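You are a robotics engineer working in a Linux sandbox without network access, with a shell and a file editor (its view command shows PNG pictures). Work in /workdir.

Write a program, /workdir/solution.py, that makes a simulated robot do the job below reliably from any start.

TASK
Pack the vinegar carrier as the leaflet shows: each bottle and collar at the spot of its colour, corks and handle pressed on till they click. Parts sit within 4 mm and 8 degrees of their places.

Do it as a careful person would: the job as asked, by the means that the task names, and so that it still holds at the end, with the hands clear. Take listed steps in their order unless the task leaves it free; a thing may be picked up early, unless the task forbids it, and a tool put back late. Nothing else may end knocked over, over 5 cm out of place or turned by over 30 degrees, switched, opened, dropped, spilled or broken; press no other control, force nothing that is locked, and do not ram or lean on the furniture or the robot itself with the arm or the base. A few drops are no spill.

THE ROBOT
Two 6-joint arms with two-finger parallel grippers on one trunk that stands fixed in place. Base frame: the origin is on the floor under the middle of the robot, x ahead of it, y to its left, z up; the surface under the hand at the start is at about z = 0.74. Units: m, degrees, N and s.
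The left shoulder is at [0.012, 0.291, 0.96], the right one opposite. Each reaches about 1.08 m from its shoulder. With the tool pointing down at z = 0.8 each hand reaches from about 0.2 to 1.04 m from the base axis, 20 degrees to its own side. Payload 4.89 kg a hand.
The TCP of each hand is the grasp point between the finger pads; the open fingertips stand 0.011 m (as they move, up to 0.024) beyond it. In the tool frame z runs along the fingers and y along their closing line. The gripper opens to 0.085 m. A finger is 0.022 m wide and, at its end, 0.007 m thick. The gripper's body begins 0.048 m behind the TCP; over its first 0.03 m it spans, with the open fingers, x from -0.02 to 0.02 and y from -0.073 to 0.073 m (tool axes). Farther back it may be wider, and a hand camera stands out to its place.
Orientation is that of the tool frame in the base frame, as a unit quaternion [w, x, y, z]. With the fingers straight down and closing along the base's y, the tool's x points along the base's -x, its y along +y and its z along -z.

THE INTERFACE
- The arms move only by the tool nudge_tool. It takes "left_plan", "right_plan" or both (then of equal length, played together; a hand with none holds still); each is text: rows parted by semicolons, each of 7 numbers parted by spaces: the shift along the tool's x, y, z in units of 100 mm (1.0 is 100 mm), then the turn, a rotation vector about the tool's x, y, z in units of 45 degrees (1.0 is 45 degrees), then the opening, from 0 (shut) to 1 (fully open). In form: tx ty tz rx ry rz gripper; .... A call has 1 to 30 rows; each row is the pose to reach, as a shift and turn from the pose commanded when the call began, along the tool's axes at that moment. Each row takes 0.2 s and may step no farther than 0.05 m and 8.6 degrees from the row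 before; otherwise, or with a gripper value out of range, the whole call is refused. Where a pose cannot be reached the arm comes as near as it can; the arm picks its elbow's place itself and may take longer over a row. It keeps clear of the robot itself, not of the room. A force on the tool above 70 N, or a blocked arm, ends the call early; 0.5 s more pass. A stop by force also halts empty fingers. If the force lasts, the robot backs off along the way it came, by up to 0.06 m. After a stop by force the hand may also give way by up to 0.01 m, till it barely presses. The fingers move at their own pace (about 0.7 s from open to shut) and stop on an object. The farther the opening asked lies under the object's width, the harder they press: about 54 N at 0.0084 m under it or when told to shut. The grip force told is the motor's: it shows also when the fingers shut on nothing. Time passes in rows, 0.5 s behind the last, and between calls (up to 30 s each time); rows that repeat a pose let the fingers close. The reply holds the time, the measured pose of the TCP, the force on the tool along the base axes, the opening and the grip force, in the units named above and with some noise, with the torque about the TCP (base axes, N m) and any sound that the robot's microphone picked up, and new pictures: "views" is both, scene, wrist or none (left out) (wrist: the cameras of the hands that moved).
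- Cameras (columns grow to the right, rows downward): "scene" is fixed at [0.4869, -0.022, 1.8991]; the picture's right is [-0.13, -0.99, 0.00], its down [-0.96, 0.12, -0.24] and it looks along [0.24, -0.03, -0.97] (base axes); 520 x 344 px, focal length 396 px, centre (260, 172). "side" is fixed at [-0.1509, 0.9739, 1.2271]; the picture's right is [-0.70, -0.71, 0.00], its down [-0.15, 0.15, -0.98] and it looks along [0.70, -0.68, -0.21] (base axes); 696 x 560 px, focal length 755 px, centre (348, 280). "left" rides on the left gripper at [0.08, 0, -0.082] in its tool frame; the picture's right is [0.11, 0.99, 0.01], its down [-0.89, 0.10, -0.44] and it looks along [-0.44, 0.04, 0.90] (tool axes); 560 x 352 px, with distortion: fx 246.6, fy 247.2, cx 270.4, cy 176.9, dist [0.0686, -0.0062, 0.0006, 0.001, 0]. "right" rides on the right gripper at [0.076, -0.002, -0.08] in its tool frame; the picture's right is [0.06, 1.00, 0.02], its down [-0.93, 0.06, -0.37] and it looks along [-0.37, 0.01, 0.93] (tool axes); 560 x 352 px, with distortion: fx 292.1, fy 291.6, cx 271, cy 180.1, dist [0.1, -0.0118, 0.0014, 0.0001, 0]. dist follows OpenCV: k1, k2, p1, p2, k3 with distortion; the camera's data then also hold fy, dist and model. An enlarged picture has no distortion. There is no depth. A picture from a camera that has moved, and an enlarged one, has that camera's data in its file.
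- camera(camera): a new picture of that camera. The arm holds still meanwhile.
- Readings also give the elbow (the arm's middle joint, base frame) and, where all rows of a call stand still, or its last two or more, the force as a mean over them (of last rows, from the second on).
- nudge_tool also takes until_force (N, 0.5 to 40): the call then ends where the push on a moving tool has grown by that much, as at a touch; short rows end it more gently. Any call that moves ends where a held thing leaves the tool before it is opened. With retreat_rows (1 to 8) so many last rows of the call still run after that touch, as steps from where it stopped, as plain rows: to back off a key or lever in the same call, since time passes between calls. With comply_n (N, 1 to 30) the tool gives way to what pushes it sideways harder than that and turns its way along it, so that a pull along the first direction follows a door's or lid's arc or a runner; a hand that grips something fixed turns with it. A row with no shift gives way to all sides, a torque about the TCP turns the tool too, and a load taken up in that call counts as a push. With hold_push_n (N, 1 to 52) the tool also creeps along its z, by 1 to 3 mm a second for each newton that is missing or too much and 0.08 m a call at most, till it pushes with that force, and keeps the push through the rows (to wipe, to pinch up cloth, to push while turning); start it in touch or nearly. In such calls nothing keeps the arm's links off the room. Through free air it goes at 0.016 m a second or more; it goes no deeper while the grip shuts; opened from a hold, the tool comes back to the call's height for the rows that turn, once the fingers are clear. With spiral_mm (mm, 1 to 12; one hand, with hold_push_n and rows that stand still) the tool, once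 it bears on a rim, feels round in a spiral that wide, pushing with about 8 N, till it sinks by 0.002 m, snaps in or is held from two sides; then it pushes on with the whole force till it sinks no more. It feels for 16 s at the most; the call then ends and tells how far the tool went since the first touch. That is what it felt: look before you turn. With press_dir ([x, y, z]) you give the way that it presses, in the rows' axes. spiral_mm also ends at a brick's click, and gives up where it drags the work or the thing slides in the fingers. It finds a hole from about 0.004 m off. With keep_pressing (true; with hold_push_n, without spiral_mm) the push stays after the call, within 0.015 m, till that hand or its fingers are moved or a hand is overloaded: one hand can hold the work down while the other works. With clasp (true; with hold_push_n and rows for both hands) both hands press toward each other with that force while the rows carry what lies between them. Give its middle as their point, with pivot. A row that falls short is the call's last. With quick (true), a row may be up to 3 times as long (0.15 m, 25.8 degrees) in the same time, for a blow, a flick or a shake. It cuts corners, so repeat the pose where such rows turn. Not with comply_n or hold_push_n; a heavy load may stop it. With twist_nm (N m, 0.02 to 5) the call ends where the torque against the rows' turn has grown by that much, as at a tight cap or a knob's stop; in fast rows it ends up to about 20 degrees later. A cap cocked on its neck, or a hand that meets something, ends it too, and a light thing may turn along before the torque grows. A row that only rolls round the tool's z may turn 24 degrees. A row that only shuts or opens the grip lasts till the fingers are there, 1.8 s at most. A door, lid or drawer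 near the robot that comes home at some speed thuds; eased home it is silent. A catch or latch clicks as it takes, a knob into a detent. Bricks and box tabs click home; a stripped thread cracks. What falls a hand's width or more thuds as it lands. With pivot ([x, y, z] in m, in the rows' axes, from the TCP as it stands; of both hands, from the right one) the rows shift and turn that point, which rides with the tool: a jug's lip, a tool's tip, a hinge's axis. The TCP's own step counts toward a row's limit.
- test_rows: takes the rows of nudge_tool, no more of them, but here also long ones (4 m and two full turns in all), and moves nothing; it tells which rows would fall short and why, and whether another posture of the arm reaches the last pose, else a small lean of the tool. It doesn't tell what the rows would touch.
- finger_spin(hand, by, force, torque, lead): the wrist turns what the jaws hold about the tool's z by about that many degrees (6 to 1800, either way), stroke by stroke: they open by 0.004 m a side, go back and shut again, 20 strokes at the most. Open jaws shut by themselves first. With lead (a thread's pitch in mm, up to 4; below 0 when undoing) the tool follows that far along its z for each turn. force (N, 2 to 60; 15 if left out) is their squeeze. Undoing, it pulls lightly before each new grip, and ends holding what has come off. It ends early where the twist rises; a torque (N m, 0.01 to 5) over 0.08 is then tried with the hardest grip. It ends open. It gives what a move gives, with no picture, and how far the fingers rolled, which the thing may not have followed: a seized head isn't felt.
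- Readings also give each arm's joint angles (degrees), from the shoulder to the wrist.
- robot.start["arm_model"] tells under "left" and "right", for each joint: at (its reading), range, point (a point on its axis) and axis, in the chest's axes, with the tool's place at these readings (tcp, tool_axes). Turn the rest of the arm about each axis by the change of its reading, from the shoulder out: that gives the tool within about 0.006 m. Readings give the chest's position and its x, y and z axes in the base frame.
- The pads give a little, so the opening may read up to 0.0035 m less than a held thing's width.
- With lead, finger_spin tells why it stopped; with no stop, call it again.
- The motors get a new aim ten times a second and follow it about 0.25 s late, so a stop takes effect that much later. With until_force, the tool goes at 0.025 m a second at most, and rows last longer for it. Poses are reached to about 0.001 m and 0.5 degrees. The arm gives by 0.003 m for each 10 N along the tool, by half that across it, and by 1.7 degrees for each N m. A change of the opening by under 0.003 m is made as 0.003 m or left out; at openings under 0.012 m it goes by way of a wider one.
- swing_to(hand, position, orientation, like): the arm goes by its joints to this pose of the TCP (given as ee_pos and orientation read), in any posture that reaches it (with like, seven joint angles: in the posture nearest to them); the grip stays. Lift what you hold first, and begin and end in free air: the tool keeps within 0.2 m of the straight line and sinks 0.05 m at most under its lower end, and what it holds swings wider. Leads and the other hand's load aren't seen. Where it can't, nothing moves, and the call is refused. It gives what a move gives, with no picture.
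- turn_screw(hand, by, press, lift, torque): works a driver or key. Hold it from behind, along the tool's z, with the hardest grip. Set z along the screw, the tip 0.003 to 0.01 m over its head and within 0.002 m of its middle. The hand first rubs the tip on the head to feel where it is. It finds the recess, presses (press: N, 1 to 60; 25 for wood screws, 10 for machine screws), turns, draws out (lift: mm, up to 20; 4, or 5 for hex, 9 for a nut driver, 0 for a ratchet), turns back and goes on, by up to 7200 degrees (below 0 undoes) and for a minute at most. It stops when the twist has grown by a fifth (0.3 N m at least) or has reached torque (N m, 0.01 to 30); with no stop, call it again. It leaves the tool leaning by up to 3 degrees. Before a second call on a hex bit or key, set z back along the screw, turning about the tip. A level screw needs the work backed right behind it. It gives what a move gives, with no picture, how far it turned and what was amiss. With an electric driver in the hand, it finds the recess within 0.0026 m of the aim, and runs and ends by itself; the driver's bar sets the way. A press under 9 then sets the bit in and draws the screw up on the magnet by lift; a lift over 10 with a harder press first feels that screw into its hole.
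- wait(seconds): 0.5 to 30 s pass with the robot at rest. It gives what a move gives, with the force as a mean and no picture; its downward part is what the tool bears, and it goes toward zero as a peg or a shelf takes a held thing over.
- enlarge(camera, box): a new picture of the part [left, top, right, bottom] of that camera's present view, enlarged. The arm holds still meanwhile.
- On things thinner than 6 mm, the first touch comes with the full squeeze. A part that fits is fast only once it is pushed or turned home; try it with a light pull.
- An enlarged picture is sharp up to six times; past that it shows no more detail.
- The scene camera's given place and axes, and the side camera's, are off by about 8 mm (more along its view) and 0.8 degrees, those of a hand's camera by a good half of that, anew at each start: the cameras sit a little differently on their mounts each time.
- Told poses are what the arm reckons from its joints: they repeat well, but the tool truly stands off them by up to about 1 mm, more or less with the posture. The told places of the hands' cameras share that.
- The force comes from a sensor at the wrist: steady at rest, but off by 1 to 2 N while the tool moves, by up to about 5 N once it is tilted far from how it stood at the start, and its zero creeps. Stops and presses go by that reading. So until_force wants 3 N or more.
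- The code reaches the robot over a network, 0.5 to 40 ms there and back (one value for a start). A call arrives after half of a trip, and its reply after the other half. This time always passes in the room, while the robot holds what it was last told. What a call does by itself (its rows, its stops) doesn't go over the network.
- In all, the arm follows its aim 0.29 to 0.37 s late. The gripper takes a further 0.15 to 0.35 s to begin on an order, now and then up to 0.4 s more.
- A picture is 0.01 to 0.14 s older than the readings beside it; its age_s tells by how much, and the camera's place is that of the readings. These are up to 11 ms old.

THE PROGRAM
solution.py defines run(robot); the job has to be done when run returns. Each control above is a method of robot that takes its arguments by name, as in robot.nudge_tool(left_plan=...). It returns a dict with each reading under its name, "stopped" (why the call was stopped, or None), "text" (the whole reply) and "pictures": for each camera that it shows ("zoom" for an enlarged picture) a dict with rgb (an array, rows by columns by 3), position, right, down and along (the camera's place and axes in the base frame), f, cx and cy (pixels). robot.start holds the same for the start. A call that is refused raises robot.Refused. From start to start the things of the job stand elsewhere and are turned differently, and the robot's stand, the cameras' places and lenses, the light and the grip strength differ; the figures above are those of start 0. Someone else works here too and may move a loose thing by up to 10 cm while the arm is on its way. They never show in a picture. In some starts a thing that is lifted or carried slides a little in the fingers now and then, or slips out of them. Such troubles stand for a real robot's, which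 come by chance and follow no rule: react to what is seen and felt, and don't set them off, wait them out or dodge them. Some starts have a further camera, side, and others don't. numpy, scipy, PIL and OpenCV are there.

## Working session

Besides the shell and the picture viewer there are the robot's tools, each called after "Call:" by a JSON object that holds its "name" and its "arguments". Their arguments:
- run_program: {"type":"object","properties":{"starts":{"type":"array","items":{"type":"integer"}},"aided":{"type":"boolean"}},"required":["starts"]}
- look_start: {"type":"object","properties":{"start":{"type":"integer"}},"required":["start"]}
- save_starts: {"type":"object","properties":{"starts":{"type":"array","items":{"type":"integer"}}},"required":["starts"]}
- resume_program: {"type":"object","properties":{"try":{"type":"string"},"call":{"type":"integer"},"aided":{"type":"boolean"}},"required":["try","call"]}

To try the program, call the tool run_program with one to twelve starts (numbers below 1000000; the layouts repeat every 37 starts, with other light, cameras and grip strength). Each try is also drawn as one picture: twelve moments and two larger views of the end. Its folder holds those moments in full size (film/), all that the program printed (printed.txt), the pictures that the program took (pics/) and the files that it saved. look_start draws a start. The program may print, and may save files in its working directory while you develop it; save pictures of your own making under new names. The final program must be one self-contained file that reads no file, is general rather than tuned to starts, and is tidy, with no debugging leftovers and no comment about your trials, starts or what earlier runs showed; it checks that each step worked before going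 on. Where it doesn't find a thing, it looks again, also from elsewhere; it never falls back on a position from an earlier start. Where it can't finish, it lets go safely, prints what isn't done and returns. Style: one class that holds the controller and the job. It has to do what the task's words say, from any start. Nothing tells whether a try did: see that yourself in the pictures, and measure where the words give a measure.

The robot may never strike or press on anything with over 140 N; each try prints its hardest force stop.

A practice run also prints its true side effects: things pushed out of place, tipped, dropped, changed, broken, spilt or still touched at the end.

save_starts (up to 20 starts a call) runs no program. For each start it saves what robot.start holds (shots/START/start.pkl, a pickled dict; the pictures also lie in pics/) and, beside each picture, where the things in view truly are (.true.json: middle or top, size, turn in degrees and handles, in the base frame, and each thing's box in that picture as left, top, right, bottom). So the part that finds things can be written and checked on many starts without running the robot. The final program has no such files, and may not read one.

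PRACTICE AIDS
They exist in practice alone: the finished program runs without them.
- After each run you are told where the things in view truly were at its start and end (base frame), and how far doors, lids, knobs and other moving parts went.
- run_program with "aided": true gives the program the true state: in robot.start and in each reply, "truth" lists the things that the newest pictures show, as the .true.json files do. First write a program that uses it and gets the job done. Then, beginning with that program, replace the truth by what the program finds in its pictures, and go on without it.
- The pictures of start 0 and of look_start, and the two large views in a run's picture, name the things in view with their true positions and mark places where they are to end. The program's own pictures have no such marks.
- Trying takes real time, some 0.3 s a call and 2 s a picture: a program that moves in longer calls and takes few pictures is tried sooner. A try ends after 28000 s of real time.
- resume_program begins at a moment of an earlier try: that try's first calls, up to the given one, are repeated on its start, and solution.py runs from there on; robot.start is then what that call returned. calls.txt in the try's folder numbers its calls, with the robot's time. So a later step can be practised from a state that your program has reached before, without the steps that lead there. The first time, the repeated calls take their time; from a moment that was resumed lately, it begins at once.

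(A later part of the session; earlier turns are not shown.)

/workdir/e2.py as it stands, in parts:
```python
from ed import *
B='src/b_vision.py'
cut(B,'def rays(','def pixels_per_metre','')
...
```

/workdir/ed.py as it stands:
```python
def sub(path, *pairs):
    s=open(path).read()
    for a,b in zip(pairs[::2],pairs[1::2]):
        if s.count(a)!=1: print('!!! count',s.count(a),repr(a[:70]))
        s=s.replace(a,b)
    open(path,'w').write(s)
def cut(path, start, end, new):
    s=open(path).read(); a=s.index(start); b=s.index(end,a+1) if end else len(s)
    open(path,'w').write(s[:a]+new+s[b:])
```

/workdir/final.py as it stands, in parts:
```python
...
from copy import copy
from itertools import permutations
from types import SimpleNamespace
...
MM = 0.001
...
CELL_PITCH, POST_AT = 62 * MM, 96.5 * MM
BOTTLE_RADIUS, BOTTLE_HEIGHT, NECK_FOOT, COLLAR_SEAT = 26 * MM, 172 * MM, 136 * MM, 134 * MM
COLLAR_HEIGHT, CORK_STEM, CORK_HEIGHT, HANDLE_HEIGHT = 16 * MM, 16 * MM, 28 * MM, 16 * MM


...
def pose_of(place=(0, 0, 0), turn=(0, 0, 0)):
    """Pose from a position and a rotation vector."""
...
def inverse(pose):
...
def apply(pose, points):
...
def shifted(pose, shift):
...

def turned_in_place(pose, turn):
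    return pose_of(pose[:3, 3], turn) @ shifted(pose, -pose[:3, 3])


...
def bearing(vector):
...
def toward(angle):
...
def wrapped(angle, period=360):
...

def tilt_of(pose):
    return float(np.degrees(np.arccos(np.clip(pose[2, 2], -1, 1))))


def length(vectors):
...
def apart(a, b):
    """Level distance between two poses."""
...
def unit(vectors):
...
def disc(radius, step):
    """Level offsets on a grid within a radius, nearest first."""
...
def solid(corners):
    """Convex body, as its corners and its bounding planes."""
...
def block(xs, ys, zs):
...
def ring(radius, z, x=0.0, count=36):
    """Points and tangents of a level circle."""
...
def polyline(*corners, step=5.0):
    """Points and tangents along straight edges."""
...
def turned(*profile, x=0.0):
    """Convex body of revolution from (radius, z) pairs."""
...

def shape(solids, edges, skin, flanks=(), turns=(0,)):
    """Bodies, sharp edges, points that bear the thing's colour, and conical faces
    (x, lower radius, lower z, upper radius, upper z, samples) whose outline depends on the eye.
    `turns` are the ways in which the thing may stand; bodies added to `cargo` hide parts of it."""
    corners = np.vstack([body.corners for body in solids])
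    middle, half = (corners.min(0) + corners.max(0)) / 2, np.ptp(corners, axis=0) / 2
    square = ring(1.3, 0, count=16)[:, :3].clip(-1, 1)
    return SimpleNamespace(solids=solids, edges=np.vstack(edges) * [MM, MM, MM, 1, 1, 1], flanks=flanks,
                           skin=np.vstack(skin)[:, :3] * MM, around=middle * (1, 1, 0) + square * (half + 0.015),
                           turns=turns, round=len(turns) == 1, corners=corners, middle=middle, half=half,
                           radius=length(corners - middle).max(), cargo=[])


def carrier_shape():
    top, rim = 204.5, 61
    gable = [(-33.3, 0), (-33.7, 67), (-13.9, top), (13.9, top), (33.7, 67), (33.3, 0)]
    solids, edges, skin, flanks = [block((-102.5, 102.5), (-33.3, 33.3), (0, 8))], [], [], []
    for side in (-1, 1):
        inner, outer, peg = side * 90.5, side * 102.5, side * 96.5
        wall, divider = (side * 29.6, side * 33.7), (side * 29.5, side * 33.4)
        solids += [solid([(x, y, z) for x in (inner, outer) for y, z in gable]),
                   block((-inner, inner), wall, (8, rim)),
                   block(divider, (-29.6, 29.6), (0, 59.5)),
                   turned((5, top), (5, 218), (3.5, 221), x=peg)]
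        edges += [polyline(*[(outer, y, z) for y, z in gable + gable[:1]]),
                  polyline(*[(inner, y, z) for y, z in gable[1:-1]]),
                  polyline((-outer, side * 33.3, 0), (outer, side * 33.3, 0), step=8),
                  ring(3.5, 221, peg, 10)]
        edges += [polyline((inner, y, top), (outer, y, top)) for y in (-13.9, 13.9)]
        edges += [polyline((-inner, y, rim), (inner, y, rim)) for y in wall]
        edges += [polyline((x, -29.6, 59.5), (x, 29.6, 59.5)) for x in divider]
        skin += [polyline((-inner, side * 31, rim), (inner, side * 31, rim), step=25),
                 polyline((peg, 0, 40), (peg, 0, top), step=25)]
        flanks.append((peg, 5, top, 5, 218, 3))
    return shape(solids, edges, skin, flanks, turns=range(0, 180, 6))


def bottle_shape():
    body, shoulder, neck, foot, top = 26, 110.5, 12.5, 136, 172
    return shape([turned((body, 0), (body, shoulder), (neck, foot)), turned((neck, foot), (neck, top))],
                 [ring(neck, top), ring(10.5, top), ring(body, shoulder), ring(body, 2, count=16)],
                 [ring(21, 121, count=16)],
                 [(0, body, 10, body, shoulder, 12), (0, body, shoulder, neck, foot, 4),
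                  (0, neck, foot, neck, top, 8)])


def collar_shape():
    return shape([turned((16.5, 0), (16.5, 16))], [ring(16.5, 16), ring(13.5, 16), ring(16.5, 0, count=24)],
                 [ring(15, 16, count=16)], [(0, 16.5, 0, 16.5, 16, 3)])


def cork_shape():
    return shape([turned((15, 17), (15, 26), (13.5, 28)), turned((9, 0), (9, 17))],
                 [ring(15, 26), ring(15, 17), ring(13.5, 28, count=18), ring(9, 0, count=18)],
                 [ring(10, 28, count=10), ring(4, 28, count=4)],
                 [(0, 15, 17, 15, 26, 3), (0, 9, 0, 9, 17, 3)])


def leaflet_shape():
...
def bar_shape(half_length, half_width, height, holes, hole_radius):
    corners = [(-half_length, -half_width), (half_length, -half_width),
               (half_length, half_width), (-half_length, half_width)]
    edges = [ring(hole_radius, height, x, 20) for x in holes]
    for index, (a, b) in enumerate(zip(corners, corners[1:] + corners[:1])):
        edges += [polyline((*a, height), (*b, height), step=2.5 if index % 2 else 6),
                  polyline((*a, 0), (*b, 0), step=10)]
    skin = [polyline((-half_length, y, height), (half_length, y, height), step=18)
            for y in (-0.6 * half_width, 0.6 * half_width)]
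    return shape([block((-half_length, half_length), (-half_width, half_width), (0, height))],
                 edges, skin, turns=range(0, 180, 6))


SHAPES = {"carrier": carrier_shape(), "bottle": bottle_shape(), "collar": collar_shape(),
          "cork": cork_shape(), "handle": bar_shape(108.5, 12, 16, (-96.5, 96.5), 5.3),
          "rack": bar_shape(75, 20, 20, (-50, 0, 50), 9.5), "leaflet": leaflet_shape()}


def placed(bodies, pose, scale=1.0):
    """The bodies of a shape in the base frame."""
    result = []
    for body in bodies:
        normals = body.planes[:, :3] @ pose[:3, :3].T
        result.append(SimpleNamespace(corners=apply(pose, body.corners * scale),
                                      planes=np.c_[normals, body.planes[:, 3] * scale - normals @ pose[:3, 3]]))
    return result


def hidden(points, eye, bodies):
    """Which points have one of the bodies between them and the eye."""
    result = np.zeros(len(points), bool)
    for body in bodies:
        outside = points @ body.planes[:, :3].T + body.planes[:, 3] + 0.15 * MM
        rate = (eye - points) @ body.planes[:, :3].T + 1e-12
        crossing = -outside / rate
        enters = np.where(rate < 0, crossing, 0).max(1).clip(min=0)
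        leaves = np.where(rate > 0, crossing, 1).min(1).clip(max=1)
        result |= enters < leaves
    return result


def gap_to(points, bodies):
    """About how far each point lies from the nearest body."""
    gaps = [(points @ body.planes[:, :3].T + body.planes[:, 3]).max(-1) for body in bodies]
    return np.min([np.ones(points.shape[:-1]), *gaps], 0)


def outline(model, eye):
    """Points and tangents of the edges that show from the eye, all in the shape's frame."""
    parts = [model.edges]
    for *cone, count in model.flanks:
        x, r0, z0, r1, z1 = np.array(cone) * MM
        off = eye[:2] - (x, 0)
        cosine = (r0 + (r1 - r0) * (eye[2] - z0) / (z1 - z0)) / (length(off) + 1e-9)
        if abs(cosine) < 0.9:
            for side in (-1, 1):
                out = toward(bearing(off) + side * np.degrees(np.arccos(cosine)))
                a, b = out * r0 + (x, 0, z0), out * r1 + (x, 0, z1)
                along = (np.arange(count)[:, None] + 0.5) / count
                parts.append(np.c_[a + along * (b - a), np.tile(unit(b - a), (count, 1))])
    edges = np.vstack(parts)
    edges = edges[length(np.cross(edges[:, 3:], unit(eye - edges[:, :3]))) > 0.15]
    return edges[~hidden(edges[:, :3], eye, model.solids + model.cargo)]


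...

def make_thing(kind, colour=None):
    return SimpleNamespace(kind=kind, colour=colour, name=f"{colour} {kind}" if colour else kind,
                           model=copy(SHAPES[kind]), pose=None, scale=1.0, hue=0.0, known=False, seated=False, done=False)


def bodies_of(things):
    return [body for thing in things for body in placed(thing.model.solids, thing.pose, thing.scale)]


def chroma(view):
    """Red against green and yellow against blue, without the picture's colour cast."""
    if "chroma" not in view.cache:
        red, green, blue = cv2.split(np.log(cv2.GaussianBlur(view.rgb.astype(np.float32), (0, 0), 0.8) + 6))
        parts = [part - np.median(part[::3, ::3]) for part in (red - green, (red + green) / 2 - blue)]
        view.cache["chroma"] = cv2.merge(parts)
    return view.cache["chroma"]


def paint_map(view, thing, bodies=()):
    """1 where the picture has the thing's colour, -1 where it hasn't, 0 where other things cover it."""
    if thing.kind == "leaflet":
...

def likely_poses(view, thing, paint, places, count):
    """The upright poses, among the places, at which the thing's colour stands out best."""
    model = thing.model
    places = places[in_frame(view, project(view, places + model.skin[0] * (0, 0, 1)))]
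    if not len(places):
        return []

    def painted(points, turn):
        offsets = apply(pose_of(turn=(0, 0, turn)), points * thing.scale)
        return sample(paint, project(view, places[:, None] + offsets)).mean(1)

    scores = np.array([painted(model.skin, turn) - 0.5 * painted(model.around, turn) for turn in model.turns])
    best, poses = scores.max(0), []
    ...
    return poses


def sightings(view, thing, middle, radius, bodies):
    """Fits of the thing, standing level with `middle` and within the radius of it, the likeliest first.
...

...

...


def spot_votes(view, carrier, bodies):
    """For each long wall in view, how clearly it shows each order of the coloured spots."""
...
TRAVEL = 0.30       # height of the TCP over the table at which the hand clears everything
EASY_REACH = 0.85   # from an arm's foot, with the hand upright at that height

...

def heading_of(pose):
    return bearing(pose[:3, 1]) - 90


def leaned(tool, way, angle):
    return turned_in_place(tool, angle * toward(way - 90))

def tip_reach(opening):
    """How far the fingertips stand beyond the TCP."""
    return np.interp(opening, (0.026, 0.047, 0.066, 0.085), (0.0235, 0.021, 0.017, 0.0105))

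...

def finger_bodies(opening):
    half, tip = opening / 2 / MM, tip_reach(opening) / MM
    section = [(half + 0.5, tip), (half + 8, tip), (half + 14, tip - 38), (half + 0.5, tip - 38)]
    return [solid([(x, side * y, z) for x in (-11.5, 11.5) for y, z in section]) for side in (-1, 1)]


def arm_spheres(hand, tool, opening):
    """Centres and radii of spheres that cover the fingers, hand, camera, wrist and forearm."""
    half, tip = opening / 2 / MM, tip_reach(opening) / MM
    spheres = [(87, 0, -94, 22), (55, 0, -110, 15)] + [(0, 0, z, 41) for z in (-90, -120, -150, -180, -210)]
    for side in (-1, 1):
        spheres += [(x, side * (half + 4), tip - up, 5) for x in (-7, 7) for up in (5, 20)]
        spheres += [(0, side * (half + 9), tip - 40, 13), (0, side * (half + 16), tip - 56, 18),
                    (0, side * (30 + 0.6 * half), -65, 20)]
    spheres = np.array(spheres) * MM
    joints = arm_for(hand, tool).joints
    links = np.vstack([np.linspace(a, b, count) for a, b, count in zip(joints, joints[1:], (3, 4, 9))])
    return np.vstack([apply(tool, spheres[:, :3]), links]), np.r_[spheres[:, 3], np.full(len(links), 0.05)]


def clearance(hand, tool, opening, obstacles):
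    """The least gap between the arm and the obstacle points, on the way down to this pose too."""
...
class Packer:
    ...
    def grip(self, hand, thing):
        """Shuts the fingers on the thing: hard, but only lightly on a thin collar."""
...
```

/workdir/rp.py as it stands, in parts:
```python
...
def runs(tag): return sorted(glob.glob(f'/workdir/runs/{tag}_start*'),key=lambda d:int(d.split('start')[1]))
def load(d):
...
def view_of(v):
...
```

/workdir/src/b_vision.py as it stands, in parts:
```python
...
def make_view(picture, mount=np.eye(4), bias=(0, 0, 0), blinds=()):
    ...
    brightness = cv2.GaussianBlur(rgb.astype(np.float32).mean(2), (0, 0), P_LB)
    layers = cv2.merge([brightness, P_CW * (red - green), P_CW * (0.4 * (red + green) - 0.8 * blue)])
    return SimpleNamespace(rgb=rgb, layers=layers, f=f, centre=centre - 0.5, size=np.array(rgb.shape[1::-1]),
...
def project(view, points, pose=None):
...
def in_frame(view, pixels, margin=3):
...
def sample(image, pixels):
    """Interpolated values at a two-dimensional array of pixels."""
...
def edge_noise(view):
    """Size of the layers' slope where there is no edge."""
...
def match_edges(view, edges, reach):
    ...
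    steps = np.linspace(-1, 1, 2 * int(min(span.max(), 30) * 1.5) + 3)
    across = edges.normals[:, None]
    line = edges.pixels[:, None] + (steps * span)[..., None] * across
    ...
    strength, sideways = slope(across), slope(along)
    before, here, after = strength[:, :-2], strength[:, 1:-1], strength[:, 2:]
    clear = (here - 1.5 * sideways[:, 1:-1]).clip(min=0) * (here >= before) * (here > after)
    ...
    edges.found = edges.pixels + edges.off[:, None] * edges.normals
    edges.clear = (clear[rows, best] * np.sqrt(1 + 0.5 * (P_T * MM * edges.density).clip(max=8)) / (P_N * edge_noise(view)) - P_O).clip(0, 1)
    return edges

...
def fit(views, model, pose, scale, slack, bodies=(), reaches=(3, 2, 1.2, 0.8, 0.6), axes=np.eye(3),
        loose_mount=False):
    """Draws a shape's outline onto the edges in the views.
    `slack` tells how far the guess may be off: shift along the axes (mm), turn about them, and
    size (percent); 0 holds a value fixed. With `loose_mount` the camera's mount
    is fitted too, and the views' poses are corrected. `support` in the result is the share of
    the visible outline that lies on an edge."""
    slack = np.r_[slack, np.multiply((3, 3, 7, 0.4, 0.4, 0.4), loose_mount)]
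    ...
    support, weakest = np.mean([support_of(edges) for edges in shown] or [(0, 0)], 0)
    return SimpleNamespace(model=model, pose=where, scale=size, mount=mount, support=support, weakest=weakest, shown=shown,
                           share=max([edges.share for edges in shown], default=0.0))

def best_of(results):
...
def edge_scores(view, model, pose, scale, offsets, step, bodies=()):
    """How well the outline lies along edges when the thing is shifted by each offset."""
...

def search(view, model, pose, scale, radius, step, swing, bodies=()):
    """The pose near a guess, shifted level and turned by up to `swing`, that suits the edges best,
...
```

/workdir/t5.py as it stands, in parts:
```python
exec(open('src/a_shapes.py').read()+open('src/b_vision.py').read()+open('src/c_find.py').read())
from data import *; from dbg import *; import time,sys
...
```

```bash
cd /workdir && cp -r src src_v1 && cat > e3.py <<'EOF'
from ed import *
A='src/a_shapes.py'
sub(A,'from itertools import permutations','from itertools import permutations, product',
'''def turned_in_place(pose, turn):
    return pose_of(pose[:3, 3], turn) @ shifted(pose, -pose[:3, 3])
''','''def turned_about(pose, point, turn):
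    return pose_of(point, turn) @ shifted(pose, -point)


def turned_in_place(pose, turn):
    return turned_about(pose, pose[:3, 3], turn)
''','''def tilt_of(pose):''','''def heading_of(pose):
    return bearing(pose[:3, 1]) - 90


def tilt_of(pose):''')
cut(A,'def shape(','def carrier_shape','''def placed(bodies, pose, scale=1.0):
    """The bodies of a shape in the base frame."""
    result = []
    for body in bodies:
        normals = body.planes[:, :3] @ pose[:3, :3].T
        result.append(SimpleNamespace(corners=apply(pose, body.corners * scale),
                                      planes=np.c_[normals, body.planes[:, 3] * scale - normals @ pose[:3, 3]]))
    return result


def shape(solids, edges, skin, flanks=(), turns=(0,), grip=(0, 0), frame=np.eye(4)):
    """A thing's model.

    solids, edges, skin: its bodies, its sharp edges, and points that bear its colour
    flanks: conical faces (x, lower radius, lower z, upper radius, upper z, samples)
    turns: the ways in which it may be turned on the table
    grip: its width between the pads, and the pads' height over its foot
    frame: where its own axes are, if it lies tipped over
    """
    corners = np.vstack([body.corners for body in solids])
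    middle, half = (corners.min(0) + corners.max(0)) / 2, np.ptp(corners, axis=0) / 2
    around = middle * (1, 1, 0) + ring(1.3, 0, count=16)[:, :3].clip(-1, 1) * (half + 0.015)
    return SimpleNamespace(solids=solids, edges=np.vstack(edges) * [MM, MM, MM, 1, 1, 1], flanks=flanks,
                           skin=np.vstack(skin)[:, :3] * MM, around=around, turns=turns, round=len(turns) == 1,
                           corners=corners, middle=middle, half=half, radius=length(corners - middle).max(),
                           width=grip[0] * MM, pad=grip[1] * MM, frame=frame, tipped=tilt_of(frame) > 1, cargo=[])


def tipped(model, tip, turns, grip):
    """A model as it lies after tipping over."""
    corners = apply(pose_of(turn=tip), model.corners)
    frame = pose_of(-corners.min(0) - np.ptp(corners, axis=0) * (0.5, 0.5, 0), tip)
    solids = placed(model.solids, frame)
    edges = np.c_[apply(frame, model.edges[:, :3]) / MM, model.edges[:, 3:] @ frame[:3, :3].T]
    body = solids[0].corners / MM
    skin = [body.mean(0) + part * (body[::3] - body.mean(0)) for part in (0.25, 0.5, 0.75)]
    return shape(solids, [edges], skin, model.flanks, turns, grip, frame)


''')
cut(A,'SHAPES = {','def hidden(','''SHAPES = {"carrier": carrier_shape(), "bottle": bottle_shape(), "collar": collar_shape(),
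          "cork": cork_shape(), "handle": bar_shape(108.5, 12, 16, (-96.5, 96.5), 5.3),
          "rack": bar_shape(75, 20, 20, (-50, 0, 50), 9.5), "leaflet": leaflet_shape()}
TIPPED = {"bottle": [tipped(SHAPES["bottle"], (0, 90, 0), range(0, 360, 6), (52, 72))],
          "collar": [tipped(SHAPES["collar"], (0, 90, 0), range(0, 180, 12), (33, 8))],
          "cork": [tipped(SHAPES["cork"], (0, tip, 0), range(0, 360, step), (30, 24))
                   for tip, step in ((71, 15), (90, 15), (180, 360))],
          "handle": [tipped(SHAPES["handle"], (90, 0, 0), range(0, 180, 6), (16, 8))]}


''')
sub(A,'flanks, turns=range(0, 180, 6))','flanks, range(0, 180, 6), grip=(12, 181))',
'(0, neck, foot, neck, top, 8)])','(0, neck, foot, neck, top, 8)], grip=(25, 156))',
'''    return shape([turned((16.5, 0), (16.5, 16))], [ring(16.5, 16), ring(13.5, 16), ring(16.5, 0, count=24)],
                 [ring(15, 16, count=16)], [(0, 16.5, 0, 16.5, 16, 3)])''',
'''    return shape([turned((16.5, 0), (16.5, 16))], [ring(radius, z) for radius in (16.5, 13.5) for z in (0, 16)],
                 [ring(15, 16, count=16)], [(0, 16.5, 0, 16.5, 16, 4)], grip=(33, 14))''',
'[(0, 15, 17, 15, 26, 3), (0, 9, 0, 9, 17, 3)])','[(0, 15, 17, 15, 26, 3), (0, 9, 0, 9, 17, 5)], grip=(30, 24))',
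'''polyline((*a, 0), (*b, 0), step=10)]''','''polyline((*a, height), (*a, 0), (*b, 0), step=8)]''',
'edges, skin, turns=range(0, 180, 6))','edges, skin, turns=range(0, 180, 6), grip=(2 * half_width, 14))')
cut(A,'    parts = [model.edges]','    edges = np.vstack(parts)','''    parts, own_eye = [model.edges], apply(inverse(model.frame), eye)
    for *cone, count in model.flanks:
        x, r0, z0, r1, z1 = np.array(cone) * MM
        off = own_eye[:2] - (x, 0)
        cosine = (r0 + (r1 - r0) * (own_eye[2] - z0) / (z1 - z0)) / (length(off) + 1e-9)
        if abs(cosine) < 0.9:
            for side in (-1, 1):
                out = toward(bearing(off) + side * np.degrees(np.arccos(cosine)))
                a, b = apply(model.frame, [out * r0 + (x, 0, z0), out * r1 + (x, 0, z1)])
                along = (np.arange(count)[:, None] + 0.5) / count
                parts.append(np.c_[a + along * (b - a), np.tile(unit(b - a), (count, 1))])
''')

B='src/b_vision.py'
sub(B,'P_CB','1.4','P_LB','0.9','P_CW * (red - green), P_CW * (0.4 * (red + green) - 0.8 * blue)','1.5 * (red - green), 0.6 * (red + green) - 1.2 * blue','P_F','2.5')
cut(B,'    across = edges.normals[:, None]','    before, here, after','''    across, along = edges.normals[:, None], edges.normals[:, None, ::-1] * (1, -1)
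    line = edges.pixels[:, None] + (steps * span)[..., None] * across
    breadth = (1.5 * MM * edges.density).clip(max=8)
    strip = [line + part * breadth[:, None, None] * along for part in np.linspace(-1, 1, 5)]

    def slope(way):
        return length(np.mean([sample(view.layers, at + way) - sample(view.layers, at - way) for at in strip], 0)) / 2

    strength, sideways = slope(across), slope(along)
''')
cut(B,'    edges.clear =','    return edges','''    edges.clear = (clear[rows, best] * np.sqrt(1 + breadth / 2) / (2 * edge_noise(view)) - 0.4).clip(0, 1)
''')
sub(B,'''    return SimpleNamespace(model=model, pose=where, scale=size, mount=mount, support=support, weakest=weakest, shown=shown,
                           share=''','''    return SimpleNamespace(model=model, pose=where, scale=size, mount=mount, support=support, weakest=weakest,
                           shown=shown, share=''',
'''    size (percent); 0 holds a value fixed. With `loose_mount` the camera's mount
    is fitted too, and the views' poses are corrected. `support` in the result is the share of
    the visible outline that lies on an edge."""''','''    size (percent); 0 holds a value fixed. With `loose_mount` the camera's mount is fitted too,
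    and the views' poses are corrected. `share` in the result is how much of the outline is in
    sight, and `support` how much of that lies on edges."""''')
cut(B,'def search(',None,'''def search(view, model, poses, scale, offsets, step, bodies=(), count=1):
    """Among the poses, each shifted by the offsets, those that suit the edges best, with their scores."""
    scores = np.array([edge_scores(view, model, pose, scale, offsets, step, bodies) for pose in poses])
    best, found = scores.max(0), []
    while len(found) < count and best.max() > -np.inf:
        index = best.argmax()
        found.append((best[index], shifted(poses[scores[:, index].argmax()], offsets[index])))
        best[length(offsets - offsets[index]) < 2.2 * MM] = -np.inf
    return found


def swung(model, pose, swing):
    """The pose, turned on the table by up to `swing` either way."""
    turns = np.linspace(-swing, swing, 9) if swing < 90 else np.arange(0, 360, 0.3 / model.radius)
    return [turned_in_place(pose, (0, 0, turn)) for turn in ([0] if model.round else turns)]


def identify(view, models, scales, guess, doubt, bodies, rough):
    """The best fit of one of the models, at one of the sizes, within `doubt` of a guess.
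    `rough` allows for a camera whose mount hasn't been measured."""
    step, results = max(MM, doubt / 10), []
    reaches = (5, 4, 3, 2, 1.5, 1, 0.8) if rough else (2, 1.5, 1, 0.8, 0.6)
    for model, scale in product(models, scales):
        poses = swung(model, guess, 180 if len(models) > 1 else 300 * doubt)
        slack = (5, 5, 0, 0, 0, 0 if model.round else 5, len(scales) > 1)
        for _, pose in search(view, model, poses, scale, disc(doubt, step), step, bodies, 1 if rough else 5):
            results.append(fit([copy(view)], model, pose, scale, slack, bodies, reaches, loose_mount=rough))
            if results[-1].support > 0.88:
                break
    return best_of(results)
''')

C='src/c_find.py'
cut(C,'def make_thing','def bodies_of','''def make_thing(kind, colour=None):
    """`model` is the shape as it lies; `fell` tells that it may lie on any side; `labelled` that
    its x axis points to its label."""
    model = copy(SHAPES[kind])
    return SimpleNamespace(kind=kind, colour=colour, name=f"{colour} {kind}" if colour else kind,
                           upright=model, model=model, pose=None, scale=1.0, warmth=0.0,
                           known=False, fell=False, labelled=False, seated=False, done=False)


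def models_of(thing):
    return [thing.upright, *TIPPED.get(thing.kind, [])] if thing.fell else [thing.model]


def own_pose(thing):
    """The pose of the thing's own axes, however it lies."""
    frame = thing.model.frame
    return thing.pose @ shifted(frame, frame[:3, 3] * (thing.scale - 1))


''')
sub(C,'''def likely_poses(view, thing, paint, places, count):
    """The upright poses, among the places, at which the thing's colour stands out best."""
    model = thing.model
''','''def likely_poses(view, model, scale, paint, places, count):
    """The poses, among the places, at which a thing's colour stands out best."""
''','points * thing.scale)\n        return sample','points * scale)\n        return sample')
cut(C,'def sightings(','def spot_votes','''def sightings(view, thing, table, bodies):
    """Fits of the thing anywhere on the table, the likeliest first. Each has a `merit` for its
    outline and colour, and the `warmth` of that colour, which is red against green."""
    results = []
    paint = paint_map(view, thing, [body for body in bodies if body.corners[:, 2].max() > table + 0.04])

    def free(places):
        return gap_to(places + (0, 0, 0.012), bodies) > 0.007

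    for model in models_of(thing):
        places = disc(0.66, 0.004 + model.radius / 20) + (0.8, 0, table)
        step = 0.002 + model.radius / 60
        poses = likely_poses(view, model, thing.scale, paint, places[free(places)], 40 if model.round else 10)
        guesses = [search(view, model, swung(model, pose, 0.7 / model.radius), thing.scale,
                          disc(5.5 * step, step), step)[0] for pose in poses]
        guesses = sorted((guess for guess in guesses if free(guess[1][:3, 3])), key=lambda guess: -guess[0])
        for _, pose in guesses[:6]:
            slack = (9, 9, 0, 0, 0, 0, 0) if model.round else (9, 9, 0, 0, 0, 3, 3)
            result = fit([view], model, pose, thing.scale, slack, bodies, np.array([2, 1.5, 1, 0.7, 0.5]) * step / MM)
            skin = project(view, apply(result.pose, model.skin * result.scale))[None]
            painted = sample(paint, skin)[0]
            share = painted.clip(min=0).sum() / (np.abs(painted).sum() + 1)
            red, green, _ = painted.clip(min=0.01) @ sample(view.rgb, skin)[0] + 1
            result.warmth = red / green
            result.merit = result.support * min(1, result.share / 0.6) * min(1, 0.2 + 1.5 * share)
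            results.append(result)
    results.sort(key=lambda result: -result.merit)
    return [result for index, result in enumerate(results)
            if all(apart(result.pose, better.pose) > 0.012 for better in results[:index])]


''')
open(C,'a').write('''

def label_bearing(views, bottle, bodies):
    """The way that a bottle's pale label faces, or None if the views don't tell."""
    count = 180
    circles = np.array([ring(BOTTLE_RADIUS, z, count=count)[:, :3] for z in np.linspace(*LABEL_HEIGHTS, 9)])
    points, out = bottle.pose[:3, 3] + circles * bottle.scale, ring(1, 0, count=count)[:, :3]
    votes, weights = np.zeros(count), np.full(count, 0.05)
    for view in views:
        eye, pixels = view.pose[:3, 3], project(view, points)
        rgb = sample(view.rgb, pixels) + 2.0
        pale = ((rgb.min(2) / rgb.max(2) - 0.5) / 0.08).clip(-1, 1)
        blocked = hidden(points.reshape(-1, 3), eye, [*view.blinds, *bodies]).reshape(-1, count)
        facing = (out * unit((eye - points[0]) * (1, 1, 0))).sum(1)
        weight = (in_frame(view, pixels) & ~blocked) * (facing - 0.15).clip(min=0)
        votes, weights = votes + (weight * pale).mean(0), weights + weight.mean(0)
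    angles = np.arange(count) * 360 / count
    scores = (np.abs(wrapped(angles[:, None] - angles)) <= LABEL_ARC / 2) @ (votes / weights)
    likely = wrapped(angles[scores > scores.max() - 1] - angles[scores.argmax()])
    return angles[scores.argmax()] + likely.mean() if scores.max() > 8 and np.ptp(likely) <= 10 else None
''')
sub(A,'COLLAR_HEIGHT, CORK_STEM, CORK_HEIGHT, HANDLE_HEIGHT = 16 * MM, 16 * MM, 28 * MM, 16 * MM\n','LABEL_HEIGHTS, LABEL_ARC, CORK_STEM = (60 * MM, 95 * MM), 110, 16 * MM\n',
'BOTTLE_RADIUS, BOTTLE_HEIGHT, NECK_FOOT, COLLAR_SEAT = 26 * MM, 172 * MM, 136 * MM, 134 * MM','BOTTLE_RADIUS, BOTTLE_HEIGHT, COLLAR_SEAT = 26 * MM, 172 * MM, 134 * MM')

D='src/d_arms.py'
sub(D,'''def heading_of(pose):
    return bearing(pose[:3, 1]) - 90


def leaned(tool, way, angle):
''','''def lean_of(tool):
    return 180 - tilt_of(tool)


def leaned(tool, way, angle):
''','(0.0235, 0.021, 0.017, 0.0105)','(0.024, 0.0215, 0.0175, 0.011)',
'''EASY_REACH = 0.85''','''PAD = 0.011         # from a pad's middle to its sides and to the fingertip
EASY_REACH = 0.85''')
cut(D,'def finger_bodies','    spheres = np.array(spheres) * MM','''def finger_bodies(opening):
    """The fingertips, the links behind them and the palm, in the tool's frame."""
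    half, tip = opening / 2 / MM, tip_reach(opening) / MM
    finger = [(half + 0.5, tip), (half + 8, tip), (half + 14, tip - 38), (half + 0.5, tip - 38)]
    links = [(half + 2, tip - 35), (half + 26, tip - 38), (half + 34, tip - 48), (54 + 0.4 * half, -80), (8, -80)]
    bodies = [solid([(x, side * y, z) for x in (-depth, depth) for y, z in section])
              for depth, section in ((11.5, finger), (19, links)) for side in (-1, 1)]
    return bodies + [block((-18, 18), (-25, 25), (-100, -46))]


def arm_spheres(hand, tool, opening):
    """Centres and radii of spheres that cover the fingers, hand, camera, wrist and forearm."""
    half, tip = opening / 2 / MM, tip_reach(opening) / MM
    spheres = [(*(hand.rig[:3, 3] / MM + (6, 0, -13)), 22), (55, 0, -110, 15)]
    spheres += [(0, 0, z, 41) for z in (-90, -120, -150, -180, -210)]
    for side in (-1, 1):
        spheres += [(x, side * (half + 4), tip - up, 5) for x in (-7, 7) for up in (5, 20)]
        spheres += [(x, side * (half + 7), tip - 45, 10) for x in (-10, 10)]
        spheres += [(0, side * (half + 21), tip - 50, 14), (0, side * (40 + 0.4 * half), -68, 19)]
        spheres += [(-41, side * 10, z, 16) for z in (-92, -110)]
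''')
EOF
python3 e3.py; cat src/*.py > final.py; cat > t8.py <<'EOF'
from rp import *
acc=np.zeros((40,180,3)); W=np.zeros((40,180,1))+1e-6; ims=[]
for name,key in(('red','rasp'),('green','tarr'),('yellow','honey')):
  acc[:]=0; W[:]=1e-6
  for d in runs('011'):
    D=load(d)
    for l in D['L']:
        m=re.search(r'^ *(\d+).*measure (left|right) %s bottle True sup (\S+) sh (\S+) \[([^]]*)\]'%name,l)
        if m:
            v=D['V'][int(m[1])]; p=np.array(m[5].split(),float)*MM; s=v['things'][1][2]
            if p[2]>v['table']+.004: continue
            x=[x for x in v['truth'] if key in x['name']][0]; w=view_of(v); P=pose_of(p,(0,0,x['yaw']))
            pts=apply(P,np.array([ring(.026,z*.003,count=180)[:,:3] for z in range(40)])*s); out=ring(1,0,count=180)[:,:3]@P[:3,:3].T
            f=((out*unit((w.pose[:3,3]-pts[0])*(1,1,0))).sum(1)-.4).clip(min=0)[None,:,None]; acc+=f*sample(w.rgb,project(w,pts)); W+=f
  ims.append((acc/W)[::-1].copy()); a=acc/W; r=a.min(2)/a.max(2)
  print(name,np.flatnonzero(r[21:30].mean(0)>.5)[[0,-1]]*2,np.flatnonzero(r[:,125:145].mean(1)>.5)*3)
cv2.imwrite('v/a.png',cv2.resize(np.vstack(ims).astype(np.uint8),None,fx=4,fy=4)[...,::-1])
EOF
python3 t8.py 2>&1 | tail -4
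```

```text
red [  0 358] [  0   3   6   9  12  15  18  21  24  27  30  33  36  39  42  45  48  51  54  57  60  63  66  69  72  75  78  81  84  87  90  93  96  99 102 105 108]
green [  0 358] [  0   3   6   9  12  15  18  21  24  27  30  33  36  39  42  45  48  51  54  57  60  63  66  69  72  75  78  81  84  87  90  93  96  99 102 105 108 111]
yellow [ 38 328] [ 0  3  6  9 12 15 18 21 24 27 30 33 36 39 51 54 57 60 63 66 69 72 75 78 81 84 87 90 93 96 99]
```

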